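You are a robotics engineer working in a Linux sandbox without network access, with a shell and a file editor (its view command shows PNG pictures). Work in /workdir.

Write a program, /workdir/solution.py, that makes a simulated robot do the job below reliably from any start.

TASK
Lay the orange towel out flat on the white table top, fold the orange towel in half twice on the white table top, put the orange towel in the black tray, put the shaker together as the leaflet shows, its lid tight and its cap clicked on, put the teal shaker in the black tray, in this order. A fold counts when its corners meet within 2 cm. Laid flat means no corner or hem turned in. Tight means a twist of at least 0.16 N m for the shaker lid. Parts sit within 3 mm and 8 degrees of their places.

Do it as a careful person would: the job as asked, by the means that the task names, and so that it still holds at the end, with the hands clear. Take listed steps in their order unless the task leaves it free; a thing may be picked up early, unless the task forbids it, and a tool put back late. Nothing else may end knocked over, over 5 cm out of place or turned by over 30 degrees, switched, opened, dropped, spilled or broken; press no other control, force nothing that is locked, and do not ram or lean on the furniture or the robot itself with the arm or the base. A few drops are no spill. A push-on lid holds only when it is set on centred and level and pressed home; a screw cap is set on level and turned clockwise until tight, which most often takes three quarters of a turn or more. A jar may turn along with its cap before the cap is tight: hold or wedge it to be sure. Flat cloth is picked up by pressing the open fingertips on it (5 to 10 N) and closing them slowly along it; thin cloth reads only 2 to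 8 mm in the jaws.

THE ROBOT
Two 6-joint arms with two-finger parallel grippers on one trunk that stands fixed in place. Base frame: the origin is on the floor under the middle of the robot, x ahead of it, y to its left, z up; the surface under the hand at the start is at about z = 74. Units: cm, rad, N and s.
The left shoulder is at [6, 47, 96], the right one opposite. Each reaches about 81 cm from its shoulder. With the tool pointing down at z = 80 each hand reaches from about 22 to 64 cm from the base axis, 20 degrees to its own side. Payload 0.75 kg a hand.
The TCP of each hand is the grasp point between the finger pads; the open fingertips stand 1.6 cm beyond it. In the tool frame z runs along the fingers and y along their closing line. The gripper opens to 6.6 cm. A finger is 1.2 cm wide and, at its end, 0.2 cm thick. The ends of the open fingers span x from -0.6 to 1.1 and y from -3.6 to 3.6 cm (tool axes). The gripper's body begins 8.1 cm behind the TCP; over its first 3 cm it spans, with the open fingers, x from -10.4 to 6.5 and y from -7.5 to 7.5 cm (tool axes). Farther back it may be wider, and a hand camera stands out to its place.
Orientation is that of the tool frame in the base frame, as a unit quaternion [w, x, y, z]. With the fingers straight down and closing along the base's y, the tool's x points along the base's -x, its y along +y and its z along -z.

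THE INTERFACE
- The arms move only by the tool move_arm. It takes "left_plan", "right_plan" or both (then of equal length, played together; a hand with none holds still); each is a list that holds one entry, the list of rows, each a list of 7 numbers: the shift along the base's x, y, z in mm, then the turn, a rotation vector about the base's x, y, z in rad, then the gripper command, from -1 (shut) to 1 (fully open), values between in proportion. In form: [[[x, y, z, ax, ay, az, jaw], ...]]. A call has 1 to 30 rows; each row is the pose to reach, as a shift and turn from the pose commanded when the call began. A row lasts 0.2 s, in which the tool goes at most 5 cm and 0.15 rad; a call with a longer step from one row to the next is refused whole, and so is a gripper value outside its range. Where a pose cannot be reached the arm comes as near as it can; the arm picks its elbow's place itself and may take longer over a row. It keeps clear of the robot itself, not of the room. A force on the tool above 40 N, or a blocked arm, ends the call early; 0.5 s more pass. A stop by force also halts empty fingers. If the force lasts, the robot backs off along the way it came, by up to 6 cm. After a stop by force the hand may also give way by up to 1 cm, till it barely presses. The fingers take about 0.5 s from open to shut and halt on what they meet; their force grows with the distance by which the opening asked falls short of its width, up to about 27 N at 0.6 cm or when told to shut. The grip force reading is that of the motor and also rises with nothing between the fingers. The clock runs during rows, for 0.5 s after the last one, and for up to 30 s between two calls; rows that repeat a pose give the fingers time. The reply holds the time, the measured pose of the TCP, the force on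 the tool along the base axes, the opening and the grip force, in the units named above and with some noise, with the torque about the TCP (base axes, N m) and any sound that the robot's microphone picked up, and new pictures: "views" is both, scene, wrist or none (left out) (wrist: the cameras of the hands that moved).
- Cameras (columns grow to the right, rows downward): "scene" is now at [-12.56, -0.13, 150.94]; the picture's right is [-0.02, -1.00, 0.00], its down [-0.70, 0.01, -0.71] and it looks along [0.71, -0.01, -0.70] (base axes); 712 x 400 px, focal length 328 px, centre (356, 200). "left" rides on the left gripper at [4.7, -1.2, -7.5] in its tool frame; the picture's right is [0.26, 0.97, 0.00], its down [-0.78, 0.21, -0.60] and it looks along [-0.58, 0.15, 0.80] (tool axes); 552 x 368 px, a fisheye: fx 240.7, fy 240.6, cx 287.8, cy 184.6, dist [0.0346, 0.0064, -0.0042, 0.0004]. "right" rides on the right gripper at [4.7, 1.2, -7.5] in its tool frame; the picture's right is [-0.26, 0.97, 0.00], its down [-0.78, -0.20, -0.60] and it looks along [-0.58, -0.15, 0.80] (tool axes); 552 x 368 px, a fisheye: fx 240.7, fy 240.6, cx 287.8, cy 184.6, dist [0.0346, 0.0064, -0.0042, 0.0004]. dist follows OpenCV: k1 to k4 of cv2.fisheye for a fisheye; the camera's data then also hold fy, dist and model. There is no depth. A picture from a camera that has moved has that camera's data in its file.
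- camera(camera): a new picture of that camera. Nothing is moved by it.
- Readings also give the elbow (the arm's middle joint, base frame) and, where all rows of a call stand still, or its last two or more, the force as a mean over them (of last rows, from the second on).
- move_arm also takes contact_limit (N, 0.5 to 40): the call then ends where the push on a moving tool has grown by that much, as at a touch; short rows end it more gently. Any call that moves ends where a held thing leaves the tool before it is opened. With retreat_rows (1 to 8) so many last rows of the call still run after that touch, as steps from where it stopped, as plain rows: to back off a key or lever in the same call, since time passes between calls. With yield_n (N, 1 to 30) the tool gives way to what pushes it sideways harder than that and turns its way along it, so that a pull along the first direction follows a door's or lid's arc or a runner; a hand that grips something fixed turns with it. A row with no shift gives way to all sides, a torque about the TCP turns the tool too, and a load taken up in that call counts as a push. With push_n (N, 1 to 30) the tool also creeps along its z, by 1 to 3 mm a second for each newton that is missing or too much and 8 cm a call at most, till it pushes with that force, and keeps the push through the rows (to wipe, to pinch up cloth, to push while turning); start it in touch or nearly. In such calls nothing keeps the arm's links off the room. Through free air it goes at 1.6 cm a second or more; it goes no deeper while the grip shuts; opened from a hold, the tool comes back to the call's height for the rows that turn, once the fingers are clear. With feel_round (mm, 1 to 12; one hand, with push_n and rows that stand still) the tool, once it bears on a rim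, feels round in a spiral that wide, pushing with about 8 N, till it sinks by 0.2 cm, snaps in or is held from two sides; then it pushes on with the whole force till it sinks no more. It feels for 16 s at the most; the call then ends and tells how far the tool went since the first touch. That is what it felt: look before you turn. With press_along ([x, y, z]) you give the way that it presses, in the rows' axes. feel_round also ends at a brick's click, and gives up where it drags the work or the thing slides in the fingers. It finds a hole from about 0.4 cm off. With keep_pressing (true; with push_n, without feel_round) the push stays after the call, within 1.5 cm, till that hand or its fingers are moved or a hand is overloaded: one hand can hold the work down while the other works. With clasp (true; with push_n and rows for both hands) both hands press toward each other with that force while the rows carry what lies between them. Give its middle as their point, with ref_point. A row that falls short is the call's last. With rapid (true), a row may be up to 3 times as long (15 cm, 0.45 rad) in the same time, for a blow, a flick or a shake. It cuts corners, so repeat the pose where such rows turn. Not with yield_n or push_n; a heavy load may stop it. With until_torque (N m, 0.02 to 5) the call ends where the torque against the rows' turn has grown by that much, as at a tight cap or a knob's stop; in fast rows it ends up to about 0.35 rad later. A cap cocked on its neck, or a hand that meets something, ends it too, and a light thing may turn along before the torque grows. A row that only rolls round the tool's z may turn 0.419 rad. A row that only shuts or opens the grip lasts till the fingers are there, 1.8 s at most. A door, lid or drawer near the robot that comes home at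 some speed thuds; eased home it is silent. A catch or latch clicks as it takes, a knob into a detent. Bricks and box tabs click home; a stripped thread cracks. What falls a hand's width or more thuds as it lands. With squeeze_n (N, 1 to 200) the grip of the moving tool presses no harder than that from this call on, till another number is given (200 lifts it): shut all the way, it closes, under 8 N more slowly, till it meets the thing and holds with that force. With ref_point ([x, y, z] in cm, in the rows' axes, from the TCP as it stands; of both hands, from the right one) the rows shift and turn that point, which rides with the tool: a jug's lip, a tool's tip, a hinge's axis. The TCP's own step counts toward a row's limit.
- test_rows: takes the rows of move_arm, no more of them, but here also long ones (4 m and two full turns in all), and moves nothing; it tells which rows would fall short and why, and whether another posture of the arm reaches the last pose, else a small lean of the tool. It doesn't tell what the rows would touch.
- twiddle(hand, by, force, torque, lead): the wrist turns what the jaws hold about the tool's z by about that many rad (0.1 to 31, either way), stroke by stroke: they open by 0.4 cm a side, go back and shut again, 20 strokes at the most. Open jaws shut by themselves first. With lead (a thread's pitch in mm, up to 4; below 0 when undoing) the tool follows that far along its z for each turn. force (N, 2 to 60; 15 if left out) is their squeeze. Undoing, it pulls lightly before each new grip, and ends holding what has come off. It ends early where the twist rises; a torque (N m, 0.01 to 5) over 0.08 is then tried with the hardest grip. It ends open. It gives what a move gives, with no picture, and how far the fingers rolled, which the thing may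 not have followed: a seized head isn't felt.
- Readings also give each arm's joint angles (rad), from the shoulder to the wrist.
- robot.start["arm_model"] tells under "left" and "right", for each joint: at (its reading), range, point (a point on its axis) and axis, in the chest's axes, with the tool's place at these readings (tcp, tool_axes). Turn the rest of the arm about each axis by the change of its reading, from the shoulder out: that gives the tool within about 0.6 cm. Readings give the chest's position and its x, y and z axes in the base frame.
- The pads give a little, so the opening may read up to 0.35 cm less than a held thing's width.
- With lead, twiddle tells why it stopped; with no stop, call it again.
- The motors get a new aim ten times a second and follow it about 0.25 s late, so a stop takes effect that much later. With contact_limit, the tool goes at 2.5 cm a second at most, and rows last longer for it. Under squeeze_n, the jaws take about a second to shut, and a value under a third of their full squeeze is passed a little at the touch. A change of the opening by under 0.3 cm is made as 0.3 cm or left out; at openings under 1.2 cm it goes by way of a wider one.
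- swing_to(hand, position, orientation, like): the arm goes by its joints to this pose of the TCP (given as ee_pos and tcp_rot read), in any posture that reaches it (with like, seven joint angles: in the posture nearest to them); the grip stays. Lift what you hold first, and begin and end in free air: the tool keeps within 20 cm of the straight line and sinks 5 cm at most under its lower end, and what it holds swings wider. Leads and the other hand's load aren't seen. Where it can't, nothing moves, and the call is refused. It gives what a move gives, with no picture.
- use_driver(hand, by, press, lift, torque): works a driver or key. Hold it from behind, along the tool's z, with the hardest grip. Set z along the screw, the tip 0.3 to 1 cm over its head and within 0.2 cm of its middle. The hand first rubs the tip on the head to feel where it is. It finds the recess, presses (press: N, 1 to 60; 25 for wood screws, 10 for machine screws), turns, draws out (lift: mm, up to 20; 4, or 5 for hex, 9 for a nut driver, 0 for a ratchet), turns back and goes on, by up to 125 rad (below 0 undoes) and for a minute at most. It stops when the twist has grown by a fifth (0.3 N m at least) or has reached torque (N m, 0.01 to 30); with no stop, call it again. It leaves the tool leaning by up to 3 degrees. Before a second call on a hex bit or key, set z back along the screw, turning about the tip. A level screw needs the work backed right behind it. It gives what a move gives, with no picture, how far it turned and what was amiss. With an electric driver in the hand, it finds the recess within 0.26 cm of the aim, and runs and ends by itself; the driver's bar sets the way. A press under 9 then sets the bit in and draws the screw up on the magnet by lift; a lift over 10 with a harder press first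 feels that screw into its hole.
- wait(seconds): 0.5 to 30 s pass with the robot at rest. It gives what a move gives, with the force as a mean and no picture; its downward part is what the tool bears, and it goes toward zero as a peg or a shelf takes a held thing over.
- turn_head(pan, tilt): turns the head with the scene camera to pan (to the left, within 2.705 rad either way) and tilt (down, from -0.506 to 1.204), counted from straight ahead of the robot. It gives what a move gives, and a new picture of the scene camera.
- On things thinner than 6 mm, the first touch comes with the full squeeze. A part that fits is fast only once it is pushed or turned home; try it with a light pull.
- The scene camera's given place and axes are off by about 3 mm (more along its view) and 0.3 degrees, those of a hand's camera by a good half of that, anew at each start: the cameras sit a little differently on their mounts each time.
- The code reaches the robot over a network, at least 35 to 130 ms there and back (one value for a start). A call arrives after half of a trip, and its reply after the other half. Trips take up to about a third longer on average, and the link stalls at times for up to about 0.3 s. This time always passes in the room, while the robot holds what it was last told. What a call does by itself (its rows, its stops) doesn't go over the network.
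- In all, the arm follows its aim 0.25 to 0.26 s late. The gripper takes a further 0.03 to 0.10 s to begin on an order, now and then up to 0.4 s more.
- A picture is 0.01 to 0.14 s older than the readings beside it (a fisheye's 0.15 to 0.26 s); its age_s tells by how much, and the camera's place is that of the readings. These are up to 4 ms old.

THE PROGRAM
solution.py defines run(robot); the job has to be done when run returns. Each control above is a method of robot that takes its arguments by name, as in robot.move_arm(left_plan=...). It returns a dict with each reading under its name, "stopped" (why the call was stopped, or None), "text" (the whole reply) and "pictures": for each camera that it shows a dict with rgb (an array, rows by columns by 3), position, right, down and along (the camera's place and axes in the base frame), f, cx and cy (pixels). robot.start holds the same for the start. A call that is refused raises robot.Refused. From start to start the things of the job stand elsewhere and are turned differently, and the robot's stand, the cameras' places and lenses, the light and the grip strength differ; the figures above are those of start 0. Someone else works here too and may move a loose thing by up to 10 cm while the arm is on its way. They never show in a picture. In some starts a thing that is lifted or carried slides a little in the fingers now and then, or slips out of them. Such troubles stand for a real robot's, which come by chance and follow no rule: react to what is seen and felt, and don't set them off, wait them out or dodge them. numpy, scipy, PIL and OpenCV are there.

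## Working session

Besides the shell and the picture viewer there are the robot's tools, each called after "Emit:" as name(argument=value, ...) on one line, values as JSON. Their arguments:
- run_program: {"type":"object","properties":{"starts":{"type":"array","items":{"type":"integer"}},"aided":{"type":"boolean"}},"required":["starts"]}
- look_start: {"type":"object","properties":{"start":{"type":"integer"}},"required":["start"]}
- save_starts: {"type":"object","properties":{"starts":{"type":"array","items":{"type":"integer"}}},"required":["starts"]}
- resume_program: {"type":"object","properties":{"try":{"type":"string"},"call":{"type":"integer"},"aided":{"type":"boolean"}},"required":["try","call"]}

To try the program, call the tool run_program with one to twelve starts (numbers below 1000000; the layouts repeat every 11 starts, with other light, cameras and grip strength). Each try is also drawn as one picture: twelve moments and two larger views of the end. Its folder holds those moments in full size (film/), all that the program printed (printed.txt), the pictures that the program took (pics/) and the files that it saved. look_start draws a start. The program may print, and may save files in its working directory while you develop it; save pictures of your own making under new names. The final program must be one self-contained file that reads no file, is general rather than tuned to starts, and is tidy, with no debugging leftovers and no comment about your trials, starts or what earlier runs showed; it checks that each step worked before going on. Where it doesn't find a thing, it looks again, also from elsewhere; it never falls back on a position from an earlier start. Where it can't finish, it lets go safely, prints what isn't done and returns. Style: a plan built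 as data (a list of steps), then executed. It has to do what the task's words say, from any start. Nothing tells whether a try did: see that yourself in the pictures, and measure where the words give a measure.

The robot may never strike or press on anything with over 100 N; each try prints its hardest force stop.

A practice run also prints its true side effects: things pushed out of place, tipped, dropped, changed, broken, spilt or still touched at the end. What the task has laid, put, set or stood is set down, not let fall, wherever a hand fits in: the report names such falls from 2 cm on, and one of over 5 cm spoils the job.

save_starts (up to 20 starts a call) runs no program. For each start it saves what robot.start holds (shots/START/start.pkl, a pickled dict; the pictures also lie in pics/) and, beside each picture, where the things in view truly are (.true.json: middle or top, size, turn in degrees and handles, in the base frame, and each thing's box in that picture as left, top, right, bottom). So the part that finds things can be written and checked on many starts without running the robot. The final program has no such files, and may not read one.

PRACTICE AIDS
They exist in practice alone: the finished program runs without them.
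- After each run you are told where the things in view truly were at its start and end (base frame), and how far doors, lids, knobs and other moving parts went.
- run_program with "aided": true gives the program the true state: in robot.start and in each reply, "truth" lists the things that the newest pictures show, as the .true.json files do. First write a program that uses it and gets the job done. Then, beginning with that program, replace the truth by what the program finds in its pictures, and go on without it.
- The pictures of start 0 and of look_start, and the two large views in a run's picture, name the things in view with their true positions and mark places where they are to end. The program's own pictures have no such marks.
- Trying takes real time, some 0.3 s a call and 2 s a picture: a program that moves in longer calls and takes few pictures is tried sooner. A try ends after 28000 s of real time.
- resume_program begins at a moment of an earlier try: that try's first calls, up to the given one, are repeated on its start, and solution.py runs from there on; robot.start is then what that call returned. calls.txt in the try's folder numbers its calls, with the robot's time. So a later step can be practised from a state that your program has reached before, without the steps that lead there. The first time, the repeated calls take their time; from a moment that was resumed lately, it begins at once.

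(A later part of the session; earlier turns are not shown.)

```bash
cd /workdir && cat src/c_see.py src/d_bench.py
```

```text
# ---------------------------------------------------------------- seeing

WHITE, GREY, WIRE, BLACK, YELLOW, ORANGE, TEAL, HIDDEN = range(8)


def disc(radius):
    return cv2.getStructuringElement(cv2.MORPH_ELLIPSE, (2 * int(round(radius)) + 1,) * 2)


def colours(view):
    """A label for each pixel, judged against the white of the table."""
    rgb = cv2.GaussianBlur(view.rgb.astype(np.float32), (0, 0), 0.6)
    light = rgb.mean(2)
    plain = np.ptp(rgb, axis=2) <= 0.3 * rgb.max(2)
    bright = plain & (light >= 0.75 * np.percentile(light[plain], 98))
    r, g, b = np.moveaxis(rgb / np.median(rgb[bright], axis=0), 2, 0)
    top, low = np.maximum(np.maximum(r, g), b), np.minimum(np.minimum(r, g), b)
    labels = np.where((low > 0.62) & (top - low < 0.2 * top), WHITE, GREY).astype(np.uint8)
    thin = cv2.morphologyEx(low, cv2.MORPH_BLACKHAT, disc(7)) > 0.09
    wire = cv2.morphologyEx((thin & (top - low < 0.12)).astype(np.uint8), cv2.MORPH_CLOSE, disc(3))
    labels[wire > 0] = WIRE
    dark = (top < 0.5) & (top - low < 0.11)
    labels[cv2.morphologyEx(dark.astype(np.uint8), cv2.MORPH_OPEN, disc(3)) > 0] = BLACK
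    warm = (r - b > 0.33 * r) & (r - b > 0.1) & (r > 0.9 * g)
    labels[warm] = np.where(g - b > 0.64 * (r - b), YELLOW, ORANGE)[warm]
    labels[(g - r > 0.32 * g) & (g - r > 0.045) & (abs(b - g) < 0.2 * g)] = TEAL
    if view.fisheye:
        rows, columns = np.indices(labels.shape)
        labels[np.hypot(columns - view.centre[0], rows - view.centre[1]) > 1.08 * view.focal[0]] = HIDDEN
    return labels


def paint(image, outlines, value=1):
    """Fill the solid that runs through these projected cross-sections."""
    fixed = np.round(np.clip(outlines, -3000, 3000) * 16).astype(np.int32)
    for a, b in zip(fixed, fixed[1:]):
        cv2.fillConvexPoly(image, cv2.convexHull(np.vstack([a, b])), value, cv2.LINE_8, 4)
    return image


def finger_sections(opening):
    """Cross-sections that enclose each finger, in the tool frame."""
    shape = ((1.75, 0.7, 0.5), (0.0, 1.1, 1.3), (-2.0, 1.6, 2.6), (-4.0, 2.2, 5.0), (-6.0, 2.6, 6.0))
    return [np.array([[(PAD + x, side * (opening / 2 + y), z) for x in (-half, 0, half) for y in (-0.2, depth)]
                      for z, half, depth in shape]) for side in (-1, 1)]


def labelled(view):
    """The colour labels of a view, with the hand's own fingers marked as hiding things."""
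    if view.labels is None:
        view.labels = colours(view)
        if view.hand is not None:
            p, R, opening = view.hand
            for sections in finger_sections(opening):
                paint(view.labels, view.project(p + sections @ R.T), HIDDEN)
    return view.labels


class Part:
    """A part of the shaker: a solid of revolution, given by (radius, height) from its foot."""

    CIRCLE = np.array([heading(a) for a in range(0, 360, 9)])

    def __init__(self, name, colour, profile, width, tips, hole=0.0):
        self.name, self.colour, self.hole = name, colour, hole
        self.width, self.tips = width, tips       # where it is gripped: how wide, and how far up
        self.profile = np.array(profile, float)
        self.radius, self.height = self.profile.max(0)
        self.extent = self.radius + (2.4 if hole else 0.0)      # the ring has an eye on its side

    def outlines(self, view, foot, axes, profile):
        circles = profile[:, :1, None] * self.CIRCLE + profile[:, 1:, None] * UP
        return view.project(foot + circles @ axes.T)

    def mask(self, view, foot, axes, corner, size, zoom, grow=0.0):
        def in_crop(profile):
            return (self.outlines(view, foot, axes, profile) - corner + 0.5) * zoom - 0.5

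        middle = np.array([0.0, self.height / 2])
        profile = self.profile + grow * np.sign(self.profile - middle) * [1, 0.7]
        image = paint(np.zeros((size[1] * zoom, size[0] * zoom), np.uint8), in_crop(profile))
        if self.hole and not grow:
            ends = in_crop(np.array([(self.hole, 0.0), (self.hole, self.height)]))
            image[paint(0 * image, ends[[0, 0]]) & paint(0 * image, ends[[1, 1]]) > 0] = 0
        return image

    def evidence(self, view):
        """+1 where the part's colour is seen, -1 where it surely is not, 0 where it may be hidden."""
        vote = np.zeros(8, np.float32)
        vote[[WHITE, ORANGE] if self.colour == TEAL else [WHITE, GREY, WIRE, ORANGE]] = -1
        vote[self.colour] = 1
        return vote[labelled(view)]

    def crop(self, view, foot, axes, margin):
        outline = self.outlines(view, foot, axes, self.profile).reshape(-1, 2)
        pad = 2 + margin * view.focal[0] / norm(foot + self.height * axes[:, 2] - view.p)
        corner = np.clip(outline.min(0) - pad, 0, view.rgb.shape[1::-1]).astype(int)
        size = np.clip(outline.max(0) + pad, 0, view.rgb.shape[1::-1]).astype(int) - corner
        if size.min() < 3:
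            return None
        return corner, size, self.evidence(view)[corner[1]:corner[1] + size[1], corner[0]:corner[0] + size[0]]

    def fit(self, view, foot, axes=np.eye(3), free=np.eye(6)[:2], reach=1.0, fine=0.02):
        """Shift and tilt the part along the `free` twists until its outline covers its colour."""
        crop = self.crop(view, foot, axes, reach + 0.3)
        if crop is None:
            return foot, axes
        corner, size, evidence = crop
        zoom = int(np.clip(260 // size.max(), 2, 6))
        evidence = cv2.resize(evidence, None, fx=zoom, fy=zoom)

        def pose(x):
            twist = x @ free
            return foot + twist[:3], expm(twist[3:]) @ axes

        def cover(x):
            return cv2.sumElems(evidence * self.mask(view, *pose(x), corner, size, zoom))[0]

        x, step = np.zeros(len(free)), reach / 2
        best = cover(x)
        ways = [s * w for w in np.eye(len(free)) for s in (1, -1)]
        while step > fine:
            trials = [x + step * way for way in ways if abs(x + step * way).max() <= reach]
            covers = [cover(trial) for trial in trials]
            if max(covers) > best:
                x, best = trials[int(np.argmax(covers))], max(covers)
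            else:
                step /= 2
        return pose(x)

    def match(self, view, foot, axes=np.eye(3)):
        """How well the part explains the picture there (1 at best), and how much of it is in sight."""
        crop = self.crop(view, foot, axes, 1.2)
        if crop is None:
            return 0.0, 0.0
        corner, size, evidence = crop
        evidence = cv2.resize(evidence, None, fx=2, fy=2, interpolation=cv2.INTER_NEAREST)
        inside = self.mask(view, foot, axes, corner, size, 2) > 0
        around = (self.mask(view, foot, axes, corner, size, 2, grow=0.9) > 0) & ~inside
        hits, misses = (evidence[inside] > 0).sum(), (evidence[inside] < 0).sum()
        whole = cv2.contourArea(cv2.convexHull(
            self.outlines(view, foot, axes, self.profile).reshape(-1, 2).astype(np.float32)))
        shown = cv2.contourArea(cv2.convexHull(np.argwhere(inside))) / 4 / whole if inside.any() else 0.0
        return (hits / max(hits + misses + (evidence[around] > 0).sum(), 1),
                min(shown, 1.0) * (hits + misses) / max(inside.sum(), 1))

    def likely(self, views, grid, allowed):
        """A few places on the table where the views show a patch of the part's colour and size."""
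        radius, level = self.profile[np.argmax(self.profile[:, 0] + 0.1 * self.profile[:, 1])]
        level = min(level, self.height - 0.4)
        span = np.arange(-int((radius + 2) / grid.step), int((radius + 2) / grid.step) + 1) * grid.step
        r = np.hypot(span[:, None], span)
        inside = (r < radius + 0.05) & (r > self.hole - 0.15)
        around = (r < self.hole - 0.9) | (r > radius + 0.9) & (r < radius + 2)
        kernel = inside / inside.sum() - 0.8 * around / around.sum()
        score = sum(cv2.filter2D(grid.seen(view, np.maximum(self.evidence(view), 0), TABLE + level), -1, kernel)
                    for view in views) * allowed
        peaks = np.argwhere((score == ndimage.maximum_filter(score, int(3 / grid.step))) & (score > 0.12))
        return [grid.points[i, j] for i, j in sorted(peaks, key=lambda k: -score[tuple(k)])[:4]]

    def clearness(self, view, foot):
        match, sight = self.match(view, foot)
        return match * sight ** 2 / norm(view.p - foot)

    def find(self, views, grid, allowed):
        """Where the part stands on the table, or None."""
        found = []
        for foot in self.likely(views, grid, allowed):
            best = max(views, key=lambda view: self.clearness(view, foot))
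            foot = self.fit(best, foot, reach=2.0 if self.height > 5 else 1.0)[0]
            matches, sights = np.array([self.match(view, foot) for view in views]).T
            weights = sights ** 2 / np.array([norm(view.p - foot) for view in views])
            if sights.max() > 0.55:
                found.append((matches @ weights / weights.sum(), foot))
        score, foot = max(found, key=lambda f: f[0], default=(0.0, None))
        self.score = score
        return foot if score > 0.44 else None


class Grid:
    """Cells on the table top, rows along x and columns along y."""

    def __init__(self, xs, ys, step):
        self.step = step
        self.points = np.stack(np.meshgrid(np.arange(*xs, step), np.arange(*ys, step), TABLE, indexing="ij"),
                               -1)[:, :, 0]

    @classmethod
    def around(cls, point, reach, step=0.2):
        return cls((point[0] - reach, point[0] + reach), (point[1] - reach, point[1] + reach), step)

    def seen(self, view, image, z=TABLE):
        return view.sample(image.astype(np.float32), view.project(self.points + (z - TABLE) * UP))

    def place(self, cells):
        """The table points of (column, row) pairs, as OpenCV lists them."""
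        cells = np.asarray(cells, float)
        return self.points[0, 0] + self.step * np.stack([cells[..., 1], cells[..., 0], 0 * cells[..., 0]], -1)

    def value(self, image, points):
        cells = np.round((np.asarray(points)[..., :2] - self.points[0, 0, :2]) / self.step).astype(int)
        cells = np.clip(cells, 0, np.array(image.shape) - 1)
        return image[cells[..., 0], cells[..., 1]]


def ring_eye(view, foot):
    """The bearing of the ring's eye from its middle."""
    yellow = (labelled(view) == YELLOW).astype(np.float32)
    bearings = np.arange(-180, 180, 1.5)
    eyes = foot + 0.4 * UP + np.array([4.1 * heading(b) + 1.05 * Part.CIRCLE for b in bearings])
    cover = view.sample(yellow, view.project(eyes)).mean(1)
    return float(bearings[np.argmax(ndimage.gaussian_filter1d(cover, 2.0, mode="wrap"))])


def largest(mask):
    count, parts, stats, _ = cv2.connectedComponentsWithStats(mask.astype(np.uint8), connectivity=4)
    return parts == 1 + np.argmax(stats[1:, cv2.CC_STAT_AREA]) if count > 1 else mask > 1


BOTTLE = Part("bottle", TEAL, [(2.6, 0), (2.85, 0.4), (2.85, 6), (2.85, 12.6), (2.56, 12.7), (2.56, 15)],
              width=5.04, tips=13.1)
BALL = Part("ball", WIRE, [(0.8, 0), (1.6, 0.8), (1.9, 1.8), (1.6, 2.8), (0.8, 3.6)], width=3.7, tips=1.1)
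RING = Part("ring", YELLOW, [(2.95, 0), (2.95, 0.8)], width=5.9, tips=0.12, hole=2.68)
STRAINER = Part("strainer", YELLOW, [(2.1, 0), (2.1, 0.8), (2.55, 0.8), (2.55, 1.0), (0.55, 1.0), (0.55, 2.2)],
                width=1.1, tips=1.1)
LID = Part("lid", BLACK, [(2.96, 0), (2.92, 2.0), (2.5, 2.8), (1.8, 3.35), (1.05, 3.65), (1.05, 4.7)],
           width=2.1, tips=3.75)
CAP = Part("cap", YELLOW, [(1.42, 0), (1.42, 1.6)], width=2.85, tips=0.45)
PARTS = (BOTTLE, BALL, RING, STRAINER, LID, CAP)


# ---------------------------------------------------------------- the bench

# (position, camera bearing, lean, bearing of the lean) from which the hands look the table over
OUTLOOKS = {
    "left": [((33, 30, 102), 0, 0, 0), ((42, 45, 98), -60, 10, -60), ((30, 38, 104), -20, 22, 0),
             ((50, 45, 100), -85, 12, -130), ((48, 24, 99), 20, 18, -40), ((30, 20, 98), 15, 15, 100),
             ((38, 14, 99), 55, 12, -45), ((42, 12, 100), -20, 30, -45)],
    "right": [((33, -28, 102), 20, 8, 20), ((45, -35, 98), 60, 20, 80), ((30, -35, 100), -40, 10, -10),
              ((48, -22, 97), 30, 20, 30), ((52, -15, 98), 85, 20, 40), ((40, -5, 98), 45, 30, 55),
              ((30, -8, 96), 20, 15, 100), ((38, -10, 95), 70, 10, 20)]}
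TOWEL = (44.6, 29.4)
HIGH = 97.0               # at this height a hand passes over everything on the table
BODY = np.array([(x, y, z) for x in (-10.4, -6, -2, 2, 6.5) for y in (-7.5, -3.7, 0, 3.7, 7.5)
                 for z in (-8.1, -12.0, -17.0)])


def hand_points(p, R, opening):
    fingers = [(PAD + x * half, side * (opening / 2 + y * depth), z)
               for z, half, depth in ((TIP, 0.6, 0.3), (0.0, 0.8, 0.9), (-2.0, 1.2, 1.9), (-5.0, 2.0, 3.6))
               for side in (-1, 1) for x in (-1, 1) for y in (0, 1)]
    return p + np.vstack([fingers, BODY]) @ R.T


class Bench:
    """What is known about the things on the table, and moves that keep clear of them."""

    def __init__(self, rig):
        self.rig = rig
        self.grid = Grid((15, 70), (-70, 50), 0.25)
        self.places = {}          # part: its foot, while it stands free on the table
        self.eye = None           # the bearing of the ring's eye there
        self.inset = None         # for each cell, how far it lies inside the white top
        self.tray = None          # middle, bearing of the long axis, length, width

    # -- looking

    def park(self, *arms):
        routes = {}
        for arm in arms or [arm for arm in self.rig.arms if not arm.holding]:
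            home = np.array([25.0, 55.0 * arm.sign, 104.0])
            if norm(arm.p - home) > 2:
                self.rise(arm)
                if arm.q[4] < 0:
                    self.rig.swing(arm, arm.p, tool(arm.outward(arm.p), 35))
                routes[arm] = [(home, tool())]
        if routes:
            self.rig.follow(routes, speed=20)

    def tour(self, arm, outlooks):
        shots = []
        for p, *orientation in outlooks:
            self.rig.move(arm, p, tool(*orientation), speed=18, hold=2)
            shots.append((arm, arm.q, self.rig.picture(arm.side)))
        self.park(arm)
        return shots

    def look_around(self):
        self.park()
        shots = self.tour(self.rig.left, [OUTLOOKS["left"][k] for k in (0, 4, 7, 5)])
        return [arm.view(picture, q) for arm, q, picture in shots] + [self.rig.scene()]

    def map_table(self, scene):
        labels = labelled(scene)
        white = largest(cv2.morphologyEx((self.grid.seen(scene, labels == WHITE) > 0.5).astype(np.uint8),
                                         cv2.MORPH_OPEN, disc(6)))
        top = cv2.fillConvexPoly(np.zeros(white.shape, np.uint8), cv2.convexHull(cv2.findNonZero(
            white.astype(np.uint8))), 1)
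        top = cv2.erode(top, disc(3))         # the camera also sees the top's edges
        self.inset = ndimage.distance_transform_edt(top) * self.grid.step
        self.find_tray(scene)

    def find_tray(self, scene):
        grid = Grid((self.grid.points[..., 0][self.inset > 0].min() + 1, 90), (-75, 50), 0.25)
        light = scene.rgb.max(2)
        white = np.percentile(self.grid.seen(scene, light)[self.inset > 0], 70)
        dark = (light < 0.5 * white) & (np.ptp(scene.rgb, axis=2) < 0.2 * white)
        dark = ndimage.binary_fill_holes(grid.seen(scene, dark, TABLE + 2.0) > 0.5)
        cells = largest(cv2.morphologyEx(dark.astype(np.uint8), cv2.MORPH_OPEN, disc(12)))
        if cells.sum() * grid.step ** 2 < 400:
            raise Trouble("the tray is not to be seen")
        a, b, c, _ = grid.place(cv2.boxPoints(cv2.minAreaRect(cv2.findNonZero(cells.astype(np.uint8)))))
        length, width = sorted([b - a, c - b], key=norm, reverse=True)
        self.tray = ((a + c) / 2, wrap(bearing(length), 180), norm(length), norm(width))

    def follow_tray(self, scene):
        """Fit the tray to the white round it, of which the arm may hide a part."""
        middle, along, length, width = self.tray
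        grid = Grid.around(middle, 34, 0.5)
        white = grid.seen(scene, labelled(scene) == WHITE, TABLE + 2.0)
        near = np.linalg.norm(grid.points - middle, axis=-1) < 12
        cells = Grid.around(np.zeros(2), 23, 0.5).points[1:, 1:]
        fits = []
        for angle in along + np.arange(-30, 31, 2):
            own = abs(cells @ turn(UP, angle))
            off = np.maximum(own[..., 0] - length / 2, own[..., 1] - width / 2)
            score = cv2.filter2D(white, -1, (abs(off - 1) < 1) - 2.0 * (off < -0.3))
            score = np.where(near, score - 2 * np.linalg.norm(grid.points - middle, axis=-1), -np.inf)
            best = np.unravel_index(np.argmax(score), score.shape)
            fits.append((score[best] - 0.5 * abs(angle - along), grid.points[best], angle))
        self.tray = (*max(fits, key=lambda f: f[0])[1:], length, width)

    def find_parts(self, views, parts):
        """Note where these parts stand; tell whether all were found."""
        for part in parts:
            self.places.pop(part, None)
            self.note(part, views, self.grid)
        return all(part in self.places for part in parts)

    def spot_again(self, part, view):
        """Where a view shows the part now, near where it was; None if it does not show it."""
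        return self.note(part, [view], Grid.around(self.places[part], 13, 0.25))

    def note(self, part, views, grid):
        foot = part.find(views, grid, self.at_hand(grid.points))
        if foot is not None:
            self.places[part] = foot
            if part is RING:
                self.eye = ring_eye(max(views, key=lambda view: part.clearness(view, foot)), foot)
        return foot

    # -- free room

    def inset_at(self, points):
        return self.grid.value(self.inset, points)

    def at_hand(self, points):
        """Whether these points lie on the bare table, within the left hand's reach."""
        reach = np.linalg.norm((points - self.rig.left.kin.shoulder)[..., :2], axis=-1)
        return (self.inset_at(points) > 0) & (self.off_tray(points) > -1) & (reach < 68)

    def off_tray(self, points):
        middle, along, length, width = self.tray
        own = abs((points - middle) @ turn(UP, along))
        return np.maximum(own[..., 0] - length / 2, own[..., 1] - width / 2)

    def zone(self):
        """The near right corner of the stretch of table on which the towel is laid out."""
        points = self.grid.points
        near = points[..., 0][self.inset > 0].min() + 4.0
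        tray = points[(self.off_tray(points) < 0) & (points[..., 0] < near + TOWEL[1] + 2)]
        return np.array([near, max(tray[:, 1].max() + 3.0, -0.5 * TOWEL[0] - 3), TABLE])

    def off_zone(self, points):
        low = self.zone()
        return np.maximum(low - points, points - low - [TOWEL[1], TOWEL[0], 0.0])[..., :2].max(-1)

    def room(self, points, but=None):
        """How far each point is from the nearest part."""
        room = np.full(points.shape[:-1], 99.0)
        for part, foot in self.places.items():
            if part is not but:
                beside = np.linalg.norm((points - foot)[..., :2], axis=-1) - part.extent
                room = np.minimum(room, np.maximum(beside, points[..., 2] - foot[2] - part.height))
        return room

    def hand_room(self, p, R, opening, but=None):
        return self.room(hand_points(p, R, opening), but).min()

    # -- moving

    def rise(self, arm, height=HIGH, **options):
        """Straight up, leaning or drawing in as far as the arm's reach asks."""
        if arm.p[2] > height - 1:
            return True
        inward = -heading(arm.outward(arm.p))
        for back in range(0, 30, 2):
            p = at(arm.p, height) + back * inward
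            if arm.solve(p, arm.R, arm.q) is not None:
                break
        first = at(arm.p, min(arm.p[2] + 4, height))
        route = [(first, arm.R)] if arm.solve(first, arm.R, arm.q) is not None else []
        return self.rig.follow({arm: route + [(p, arm.R)]}, **options)

    def go(self, arm, p, R, opening=None):
        """Take the empty hand to a pose, over the top if the direct way is not clear."""
        poses = glide([arm.pose(), (p, R)], 20)
        if (min(self.hand_room(*pose, FULL_OPENING) for pose in poses) > 1.5
                and min(arm.p[2], p[2]) > TABLE + 7):
            return self.rig.move(arm, p, R, speed=16, opening=opening)
        self.rise(arm, speed=16)
        inward = -heading(arm.outward(p))
        above = next((q for q in (at(p, max(p[2], HIGH)) + back * inward for back in range(0, 30, 2))
                      if arm.reaches(q, R, 0.3)), p)
        return self.rig.follow({arm: [(above, R), (p, R)]}, speed=16, opening=opening)


def calibrate(job):
    rig, bench = job.rig, job.bench
    rig.follow({arm: [((25, 55 * arm.sign, 104), tool())] for arm in rig.arms}, speed=18, opening=FULL_OPENING)
    scene = rig.call("turn_head", pan=0.0, tilt=0.8)["pictures"]["scene"]
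    shots = [shot for arm in rig.arms for shot in bench.tour(arm, OUTLOOKS[arm.side])]
    calibration = Calibration(rig, shots, scene)
    calibration.fit((12, 6, 3, 1.5, 0.8, 0.8))
    views = calibration.views()
    bench.map_table(views[-1])
    bench.find_parts(views, PARTS)
    bare = bench.grid.seen(views[-1], labelled(views[-1]) == WHITE) > 0.5
    spots = bench.grid.points[ndimage.distance_transform_edt(bare & (bench.inset > 0)) * bench.grid.step > 4.5]
    for arm, wanted in ((rig.left, (33, 2)), (rig.right, (45, -18)), (rig.right, (32, -8))):
        for spot in sorted(spots[::7], key=lambda s: norm(s[:2] - wanted)):
            R = tool(arm.outward(spot))
            if bench.hand_room(at(spot, TABLE + 2), R, FULL_OPENING) > 2.5 and arm.reaches(spot, R):
                bench.go(arm, at(spot, TABLE + 5), R, opening=0)
                for z in TABLE + np.arange(2.8, -0.5, -0.7):
                    rig.move(arm, at(spot, z), R, speed=3, free=False)
                    if arm.p[2] > z + 0.45:
                        calibration.touches.append((arm, arm.q))
                        break
                rig.move(arm, at(spot, TABLE + 8), R, opening=FULL_OPENING)
                break
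        if arm is rig.left:
            bench.park(arm)
    bench.park()
    agreeing = calibration.fit((0.8, 0.8))
    if min(agreeing.values()) < 20:
        raise Trouble("the cameras do not agree")
    views = calibration.views()
    bench.map_table(views[-1])
    bench.find_parts(views, PARTS)
```

```bash
cd /workdir && cat src/f_towel.py && cat dev/x7.py dev/common.py dev/harness.py
```

```text
# ---------------------------------------------------------------- seeing the towel

CLOTH = 0.45              # the thickness of the towel


class Corner:
    """A square corner of the towel's outline, with the two hems that leave it."""

    def __init__(self, point, hems, flaw):
        self.point, self.hems, self.flaw = point, hems, flaw
        self.inward = unit(hems[0] + hems[1])


def line_through(points):
    middle = points.mean(0)
    way = np.linalg.eigh((points - middle).T @ (points - middle))[1][:, -1]
    return middle, way, float(np.sqrt((np.cross(points - middle, way) ** 2).sum(1).mean()))


def crossing(a, a_way, b, b_way):
    return a + a_way * np.cross(b - a, b_way)[2] / np.cross(a_way, b_way)[2]


class Outline:
    """The towel's silhouette in one view, as if it all lay at one height."""

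    def __init__(self, view, grid, height=CLOTH):
        labels, z = labelled(view), TABLE + height
        self.grid = grid
        orange = (grid.seen(view, labels == ORANGE, z) > 0.5).astype(np.uint8)
        warmth = cv2.GaussianBlur(grid.seen(view, view.rgb @ [1.0, 0.0, -1.0], z), (0, 0), 1.0)
        warmer = 2 * warmth > cv2.dilate(warmth, disc(5)) + cv2.erode(warmth, disc(5))
        self.cells = ndimage.binary_fill_holes(largest(
            cv2.erode(orange, disc(1)) | cv2.dilate(orange, disc(2)) & warmer))
        self.area = self.cells.sum() * grid.step ** 2
        self.points, self.true = np.zeros((0, 3)), np.zeros(0, bool)
        if self.area > 10:
            cells = self.cells.astype(np.uint8)
            self.points = grid.place(cv2.findContours(cells, cv2.RETR_EXTERNAL, cv2.CHAIN_APPROX_NONE)[0][0][:, 0])
            open_table = grid.seen(view, cv2.erode(np.isin(labels, (WHITE, GREY, WIRE, ORANGE, YELLOW))
                                                   .astype(np.uint8), disc(3)), z)
            self.true = grid.value(np.pad(open_table[2:-2, 2:-2], 2), self.points) > 0.9

    def corners(self, hem=4.5):
        """The square corners whose two hems run straight over open table."""
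        count, span = len(self.points), int(hem / self.grid.step / 1.1)
        if count < 4 * span:
            return []
        before, after = (unit(np.roll(self.points, k, 0) - self.points) for k in (span, -span))
        sharp = (before * after).sum(1) - 9 * (np.cross(before, after)[:, 2] > 0)
        found = []
        for k in np.nonzero((sharp == ndimage.maximum_filter1d(sharp, span, mode="wrap")) & (sharp > -0.6))[0]:
            stretches = [(k + way * np.arange(span // 5, span)) % count for way in (-1, 1)]
            if min(self.true[s].mean() for s in stretches) < 0.6:
                continue
            (a, a_way, a_rough), (b, b_way, b_rough) = (line_through(self.points[s[self.true[s]]]) for s in stretches)
            if abs(a_way @ b_way) > 0.55:
                continue
            point = crossing(a, a_way, b, b_way)
            hems = unit([a - point, b - point])
            blunt = np.linalg.norm(self.points - point, axis=1).min()
            flaw = 1.5 * abs(hems[0] @ hems[1]) + 3 * max(a_rough, b_rough) + 0.7 * blunt
            if all(norm(point - other.point) > 2 for other in found):
                found.append(Corner(point, hems, flaw))
        return found

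    def tip(self, way, near=None):
        """The spot of the outline that sticks out farthest this way, taken as a corner; None if none is seen."""
        points = self.points[self.true]
        if near is not None:
            points = points[np.linalg.norm(points - near, axis=1) < 7]
        if len(points) < 10:
            return None
        point = points[np.argmax(points @ way)]
        square = [corner for corner in self.corners() if norm(corner.point - point) < 2 and corner.flaw < 1.2]
        if square:
            return square[0]
        cloth = self.grid.points[self.cells]
        inward = bearing((cloth[np.linalg.norm(cloth - point, axis=1) < 5] - point).mean(0))
        return Corner(point, [heading(inward - 45), heading(inward + 45)], 2.0)

    def rectangle(self):
        """The four-sided figure that fits the outline, near left corner first, then clockwise from above."""
        if self.area < 100:
            return None
        box = self.grid.place(cv2.boxPoints(cv2.minAreaRect(cv2.findNonZero(self.cells.astype(np.uint8)))))
        middle = box.mean(0)
        box = np.array(sorted(box, key=lambda p: -(bearing(p - middle) - 179) % 360))
        points = self.points[self.true]
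        for band in (2.0, 0.8):
            lines = []
            for a, b in zip(box, np.roll(box, -1, 0)):
                along, off = (points - a) @ unit(b - a), abs(np.cross(points - a, unit(b - a))[:, 2])
                near = points[(off < band) & (along > 1) & (along < norm(b - a) - 1)]
                lines.append(line_through(near)[:2] if len(near) > 15 else (a, unit(b - a)))
            box = np.array([crossing(*lines[k - 1], *lines[k]) for k in range(4)])
        return box

    def misfit(self, box):
        """By how much the outline strays from the figure, at its corners or along its sides."""
        points = self.points[self.true]
        sides = [abs(np.cross(points - a, unit(b - a))[:, 2]) for a, b in zip(box, np.roll(box, -1, 0))]
        corners = np.linalg.norm(self.points[:, None] - box, axis=2).min(0)
        return max(np.percentile(np.min(sides, 0), 98), 0.7 * corners.max())


def hanging(scene, point, facing):
    """The towel where it hangs in the upright plane through this point: spots, which are cloth, their brightness."""
    across, up = np.meshgrid(np.arange(-24, 24, 0.2), np.arange(TABLE - point[2] - 4, 0, 0.2))
    spots = point + across[..., None] * np.cross(UP, facing) + up[..., None] * UP
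    pixels = scene.project(spots)
    cloth = scene.sample(largest(labelled(scene) == ORANGE).astype(np.float32), pixels) > 0.5
    return spots, cloth, np.log(scene.sample(scene.rgb[..., 0].astype(np.float32), pixels) + 1)


def front_flap(scene, middle):
    """To which side (+1 left, -1 right) the front one of the two flaps under the taut diagonal hangs.

    The front flap's hem runs on as a line beyond the notch between the two tips.
    """
    _, cloth, light = hanging(scene, middle, heading(0))
    low = np.where(cloth.any(0), cloth.argmax(0), len(cloth))
    half = len(low) // 2
    tips = np.array([np.argmin(low[:half]), half + np.argmin(low[half:])])
    notch = tips[0] + np.argmax(low[tips[0]:tips[1] + 1])
    if low[notch] - low[tips].max() < 10:
        return 1 if np.argmin(low) > half else -1
    rise, run = np.gradient(cv2.GaussianBlur(light, (0, 0), 1.0))
    inside = cv2.erode(cloth.astype(np.uint8), disc(4))

    def line(way, offset):
        (dx, dy, _), steps = heading(way), np.arange(8, 45)
        cells = [low[notch] + steps * dy + offset * dx, notch + steps * dx - offset * dy]
        return abs(ndimage.map_coordinates((rise * dx - run * dy) * inside, cells, order=1).mean())

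    strengths = [max(line(bearing([notch - tip, low[notch] - low[tip]]) + off, offset)
                     for off in range(-12, 13, 2) for offset in range(-3, 4)) for tip in tips]
    print('   flaps', strengths, low[notch] - low[tips])
    return 1 if strengths[1] > strengths[0] else -1
def cs(job,tag):
    v=keep(_scene(job.rig),tag+'_scene'); c=np.array(job.rig.robot.truth['orange towel']['own_corners'])
    print('  ',tag,c.tolist(),job.rig.robot.truth['orange towel']['top_z'],' '.join('%s%s o%.2f'%(a.side[0],a.tips.round(1),a.opening) for a in job.rig.arms if a.p[0]>26)); return v
def release(job,poses,onward,w=3.5):
    rig=job.rig; cmd={}
    for a,(p,R) in poses.items():
        up=R[:,1]*np.sign(-R[:,1]@onward); sh=np.arange(1,7)/6
        cmd[a]=(a.aims([(p+s*w/2*max(up[2],0)*UP+s*.5*onward,R,None) for s in sh]),[jaw_for(s*w) for s in sh])
    rig.send(cmd); cs(job,'open')
    for a in poses: rig.look(a)
    rig.follow({a:[(a.p+2*onward+1*UP,a.R),(a.p+2.5*onward+6*UP,a.R)] for a in poses},speed=4); cs(job,'off')
    for a in poses: rig.look(a)
def nearest(view,point,inward,h=CLOTH,reach=4):
    cn=[c for c in Outline(view,WORK,h).corners() if c.inward@inward>.75 and norm(c.point-point)<reach]
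    return min(cn,key=lambda c:norm(c.point-point),default=None)
class Flap:
    """The part of the towel that a hand turns over onto a corner; `reach` is the cloth from the fold to the fingers."""
    def __init__(self,arm,corner,onward,inward,aside,half,layers,lean):
        self.arm,self.corner,self.onward,self.inward,self.aside,self.half,self.layers=arm,corner,onward,inward,aside,half,layers
        self.reach=half-3.2; self.lean=lean; self.yaw=bearing(inward)
    def pose(self,along,up,lean=1.0):
        point=self.corner+self.aside*self.inward+(along-self.half)*self.onward+up*UP
        for l in range(int(lean*self.lean),-30,-3):
            R=tool(self.yaw,l,bearing(-self.onward))
            if self.arm.reaches(point-R@TIPS,R,2.5): break
        return point-R@TIPS,R
    def rising(self): r=self.reach; return [self.pose(a*r,u*r,0) for a,u in((-.75,.35),(-.55,.65),(-.3,.85),(0,.95))]
    def halfway(self): r=self.reach+1.2*self.layers; return [self.pose(.55*r,.6*r,.5)]
    def falling(self): r=self.reach; return [self.pose(.85*r,.3*r+.6*self.layers,.8),self.pose(r+SLACK[self.layers],.6+.8*self.layers)]
    def excess(self,view):
        grid=Grid.around(self.corner-.5*self.half*self.onward,.5*self.half+9)
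        K=Outline(view,grid,self.layers*CLOTH).tip(unit(self.onward-self.inward),self.corner)
        E=Outline(view,grid,2*self.layers*CLOTH).tip(unit(-self.onward-.5*self.inward),self.corner-self.half*self.onward)
        if K is None or E is None: print('     unseen',K,E); return 0.0
        self.corner=K.point; ex=(K.point-E.point)@self.onward-self.half
        print('     K',K.point[:2],round(K.flaw,2),'E',E.point[:2],round(E.flaw,2),'reach %.2f excess %.2f'%(self.reach,ex)); return ex
SLACK={1:.3,2:.3}
def turn_over(job,flaps,view_for):
    tow(job,{f.arm:f.rising() for f in flaps},speed=6); cs(job,'top')
    for f in flaps: f.excess(view_for(f.arm))
    for k in range(4):
        tow(job,{f.arm:f.halfway() for f in flaps},speed=5); cs(job,'half')
        ex=[f.excess(view_for(f.arm)) for f in flaps]
        if max(ex)<.15 or k==3: break
        for f,e in zip(flaps,ex): f.reach+=np.clip(.9*e,0,1.5)
    for f,e in zip(flaps,ex): f.reach+=e
    tow(job,{f.arm:f.falling() for f in flaps},speed=5); cs(job,'end')
    release(job,{f.arm:f.falling()[-1] for f in flaps},flaps[0].onward,3.0+.5*flaps[0].layers)
def fold1(job,skew=1.0,half=14.5):
    rig=job.rig; left,right=rig.arms
    o=survey(job); box=o.rectangle()
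    ahead,across=unit(box[1]+box[2]-box[0]-box[3]),unit(box[0]+box[1]-box[2]-box[3])
    cn=o.corners(); box=np.array([min(cn,key=lambda c:norm(c.point-b)).point for b in box]); print('corners',box[:,:2].round(1).tolist())
    near,far={left:box[0],right:box[3]},{left:box[1],right:box[2]}
    def pinches():
        out={}
        for arm,corner in far.items():
            for l in range(0,30,2):
                p=Pinch(corner-2.0*ahead-1.5*arm.sign*across,tool(bearing(ahead)-90*arm.sign,l,bearing(ahead)-90*arm.sign),3.6,-1.2*ahead)
                if p.fits(job.bench,arm): break
            out[arm]=p
        return out
    for arm,view in hover(job,pinches()).items():
        seen=corner_near(view,far[arm],unit(-ahead-arm.sign*across))
        if seen: far[arm]=seen.point
    pinch_up(job,pinches()); v=cs(job,'pinched')
    for arm in near:
        c=nearest(v,near[arm],unit(ahead-arm.sign*across))
        if c: near[arm]=c.point
    inset=(norm(near[left]-near[right])-norm(far[left]-far[right])+2.6)/2
    turn_over(job,[Flap(arm,near[arm],-ahead,-arm.sign*across,inset-arm.sign*skew,half,1,28) for arm in near],rig.look)
def fold2(job,side=6.6,half=22.0):
    rig=job.rig; arm=rig.right
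    o=survey(job,2*CLOTH); box=o.rectangle()
    across=unit(box[0]+box[1]-box[2]-box[3]); ahead=np.cross(across,UP)
    def pinch(c): return {arm:Pinch(c+side*ahead+2.3*across,tool(bearing(ahead),12,bearing(across)),4.2,1.3*across)}
    seen=corner_near(hover(job,pinch(box[3]))[arm],box[3],unit(across+ahead),2*CLOTH); print('end',box[3],seen and seen.point)
    pinch_up(job,pinch(seen.point if seen else box[3])); cs(job,'pinched'); rig.look(arm)
    start=at(arm.tips,TABLE)
    tow(job,{arm:[arm.touching(start-b*across+u*UP,bearing(ahead)) for b,u in((1,6),(7,10),(18,12))]},speed=6); v=cs(job,'dragged')
    c=Outline(v,WORK,2*CLOTH).tip(unit(across-ahead),box[0]-20*across)
    f=Flap(arm,c.point,across,ahead,side-.3,half,2,15)
    f.rising=lambda r=f.rising: r()[1:]
    turn_over(job,[f],lambda a:_scene(rig))
def stow(job):
    rig,bench,arm=job.rig,job.bench,job.rig.right
    box=survey(job,3*CLOTH).rectangle(); bench.find_tray(rig.scene())
    across=unit(box[0]+box[1]-box[2]-box[3]); ahead=np.cross(across,UP)
    pin={arm:Pinch((box[2]+box[3])/2+2.8*across,tool(bearing(ahead),12,bearing(across)),6.0,1.6*across)}
    hover(job,pin); pinch_up(job,pin); cs(job,'pinched'); rig.look(arm)
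    start=at(arm.tips,TABLE)
    tow(job,{arm:[arm.touching(start+o*across+u*UP,bearing(ahead)) for o,u in((1,8),(5,17),(7,27))]},speed=6); cs(job,'hung'); rig.look(arm)
    middle,along,length,_=bench.tray; spine=middle-(length/2-6.0)*heading(along)
    def over(places): return {arm:[arm.touching(spine+o*heading(along)+u*UP,along-90) for o,u in places]}
    tow(job,over([(22,27)]),speed=8); rig.call('wait',seconds=1.5); cs(job,'over')
    tow(job,over([(21.5,22.5),(14,18)]),speed=6); cs(job,'touch'); rig.look(arm)
    tow(job,over([(5.5,10),(0,2.6)]),speed=6); cs(job,'down'); rig.look(arm)
    release(job,{arm:arm.pose()},-.3*heading(along),5.0)
def main(robot):
    job=resume_auto(robot)
    fold1(job); is_strip(job); tw(job,'fold1'); mark(job,'fold1')
    fold2(job); is_folded(job); tw(job,'fold2'); mark(job,'fold2')
    stow(job); job.bench.park(); tw(job,'stow')
def show(r):
    if isinstance(r,dict): return {a.side:show(c) for a,c in r.items()}
    return r if np.isscalar(r) or r is None else (r.point[:2].round(1).tolist(),round(bearing(r.inward)),float(round(r.flaw,2)))
def tw(job, tag):
    rig=job.rig; keep(_scene(rig), tag + '_scene'); t = rig.robot.truth['orange towel']; c=np.array(t['own_corners'])
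    print('>>',tag, 'c%d'%rig.robot.n, t['own_corners'], t['lies_open'], t['top_z'], 'open', rig.left.opening, rig.right.opening, 'sides', np.linalg.norm((c-np.roll(c,-1,0))[:,:2],axis=1), 'diag', np.linalg.norm((c-np.roll(c,2,0))[:2,:2],axis=1)); return c
def traced(name):
    f=globals()[name]
    def g(job,*a,**k):
        r=f(job,*a,**k); print(name,'->',show(r)); tw(job,name); return r
    globals()[name]=g
for n in ('trail','stretch','pinch_up','lay_tips'): traced(n)
_tc=true_corners
def true_corners(o,*a):
    if 0: print('   corners',[(c.point[:2].round(1).tolist(),round(bearing(c.inward)),float(round(c.flaw,2))) for c in o.corners()])
    return _tc(o,*a)
_la=lies_as
def lies_as(o,*a):
    b=o.rectangle(); print('   box',b[:,:2].round(1).tolist(),sides(b),'misfit %.2f'%o.misfit(b),'area',o.area); return _la(o,*a)
def towel(job, first=0):
    for k,(do,check) in enumerate([(spread,is_flat),(fold_lengthwise,is_strip),(fold_crosswise,is_folded),(stow_towel,lambda j:j.bench.park())]):
        if k<first: continue
        for attempt in range(4 if k==0 else 1):
            try: do(job); ok=check(job)
            except Trouble as e:
                print('TROUBLE',e); ok=False
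                if k: raise
                drop_cloth(job)
            print('CHECK',do.__name__,ok); tw(job,do.__name__); mark(job,do.__name__)
            if ok: break
        if k==0 and not ok: return
def run(robot):
    try: main(robot)
    except Exception: print(traceback.format_exc()); builtins.print(traceback.format_exc().splitlines()[-1])
def T(job,tag,*names):
    keep(_scene(job.rig),tag+'_scene'); t=job.rig.robot.truth
    print('>>',tag,'c%d'%job.rig.robot.n,' | '.join('%s %s z%s y%d t%d'%(n.split()[-1],true_foot(t[n])[:2],t[n]['foot_top_z'][0],t[n]['yaw'],t[n]['tilt']) for n in NAMES if n in t and (NAMES[n].name in names or NAMES[n] is BOTTLE)),'L',job.rig.left.tips,job.rig.left.opening,'R',job.rig.right.p,'F',job.rig.reply['left_ft_force'])


# ================= development harness =================
import pickle, os, time, traceback
np.set_printoptions(precision=2, suppress=True, linewidth=170)
import builtins
LOG=open('log.txt','w',buffering=1) if os.path.basename(os.getcwd())!='workdir' else None
def print(*a,**k): builtins.print(*a,file=LOG,**k)
class Spy:
    def __init__(s, robot, n=0): s.robot = robot; s.Refused = robot.Refused; s.start = robot.start; s.n = n; s.truth = {}; s.note(robot.start)
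    def note(s, r):
        for t in r.get('truth', []): s.truth[t['name']] = t
    def __getattr__(s, name):
        if name.startswith('__'): raise AttributeError(name)
        def f(**k):
            s.n += 1
            r = getattr(s.robot, name)(**k); s.note(r)
            if r.get('stopped'): print('   [%d] %s STOPPED: %s' % (s.n, name, r['stopped']))
            known = ('time', 'left_', 'right_', 'chest', 'head', 'left joints', 'right joints', 'taken', 'stopped', 'stops so far')
            extra = [l for l in r['text'].split('\n') if not l.startswith(known)]
            if extra: print('   [%d] %s: %s' % (s.n, name, ' | '.join(extra)[:500]))
            return r
        return f
def checkpoint(obj, rig, name):
    spy = rig.robot; rig.robot = None; reply = rig.reply; rig.reply = None
    with open('ck_%s.pkl' % name, 'wb') as f: Pk(f).dump((obj, spy.n))
    rig.robot = spy; rig.reply = reply
    print('== checkpoint', name, 'call', spy.n, 't', reply.get('time'), 'real %.0f' % (time.time() - T0))
class Pk(pickle.Pickler):
    def persistent_id(s, o):
        if isinstance(o, Part): return o.name.upper()
        return o.__name__ if (isinstance(o, type) or callable(o)) and globals().get(getattr(o, '__name__', '')) is o and getattr(o, '__module__', '') == __name__ else None
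class Unp(pickle.Unpickler):
    def persistent_load(s, n): return globals()[n]
def restore(path): return Unp(open('/workdir/runs/' + path, 'rb')).load()
SHOT = [0]
def keep(view, name, **extra):
    SHOT[0] += 1; os.makedirs('v', exist_ok=True); base = 'v/%03d_%s' % (SHOT[0], name)
    cv2.imwrite(base + '.png', view.rgb[:, :, ::-1])
    pickle.dump(dict(picture={k: v for k, v in view.picture.items()}, p=view.p, R=view.R, hand=view.hand, **extra), open(base + '.pkl', 'wb'))
    return view
T0 = time.time()
NAMES={'teal shaker':BOTTLE,'whisk ball':BALL,'carry ring':RING,'yellow strainer':STRAINER,'shaker lid':LID,'spout cap':CAP}
def true_foot(t):
    c=at(t['centre'],t['foot_top_z'][0])
    return c-1.2*heading(t['yaw']) if t['name']=='carry ring' else c
def report(job):
    T=job.rig.robot.truth
    for n,part in NAMES.items():
        f=job.bench.places.get(part)
        print('   ',part.name,f,'score %.2f'%getattr(part,'score',-1),'err',None if f is None or n not in T else (f-true_foot(T[n]))[:2],'tilt',T.get(n,{}).get('tilt'))
    print('    tray',job.bench.tray,T.get('black tray'))
def resume(robot, path):
    job,n=restore(path); job.rig.robot=Spy(robot,n); job.rig.reply=robot.start; return job
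def mark(job,name): checkpoint(job,job.rig,name)
_look=Rig.look; _scene=Rig.scene
def look(s,arm): return keep(_look(s,arm),'%s_c%d'%(arm.side,s.robot.n))
def scene(s,picture=None): return _scene(s,picture) if picture is not None else keep(_scene(s),'scene_c%d'%s.robot.n)
Rig.look=look; Rig.scene=scene
def resume_auto(robot, name='spread'):
    """Load the checkpoint of the try whose calls.txt has this time."""
    import glob
    t='%.1f s'%robot.start['time']; found=[]
    for path in sorted(glob.glob('/workdir/runs/*/ck_%s.pkl'%name)):
        d=os.path.dirname(path)
        if not os.path.exists(d+'/calls.txt'): continue
        ns=[int(l.split()[0]) for l in open(d+'/calls.txt') if ' %s '%t in l]
        if not ns: continue
        try: job,n=Unp(open(path,'rb')).load()
        except Exception: continue
        found.append((sum(norm(a.q-np.array(robot.start[a.side+'_joint angles'])[a.kin.used]) for a in job.rig.arms),path,ns[-1],n,job))
    miss,path,n1,n,job=min(found,key=lambda f:f[:2])
    job.rig.robot=Spy(robot,n1); job.rig.reply=robot.start; print('resumed',path,n1,n,miss)
    if miss>1e-3:
        for arm in job.rig.arms: arm.read(robot.start); arm.loosen()
    return job
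FILM=[0]
_call=Rig.call
def call(s,name,**k):
    r=_call(s,name,**k); n=s.robot.n
    TR.write('%d %s t%.1f '%(n,name,r['time'])+' '.join('%s tips %s z %s o %.2f F %s'%(a.side[0],a.tips,a.R[:,2],a.opening,r[a.side+'_ft_force']) for a in s.arms)+'\n')
    if FILM[0] and name in('move_arm','twiddle'):
        for a in s.arms:
            if a.side+'_plan' in k or k.get('hand')==a.side: keep(_look(s,a),'film_%s_c%d'%(a.side,n))
        keep(_scene(s),'film_scene_c%d'%n)
        for w in FILM[1:]:
            t=s.robot.truth.get(w,{}); print('   film c%d'%n,w,t.get('own_corners') or {k:t.get(k) for k in('centre','yaw','tilt')},t.get('top_z',''),' '.join('%s %s o%.2f'%(a.side[0],a.tips,a.opening) for a in s.arms))
    return r
Rig.call=call
TR=open('trace.txt','w',buffering=1) if LOG else None
```

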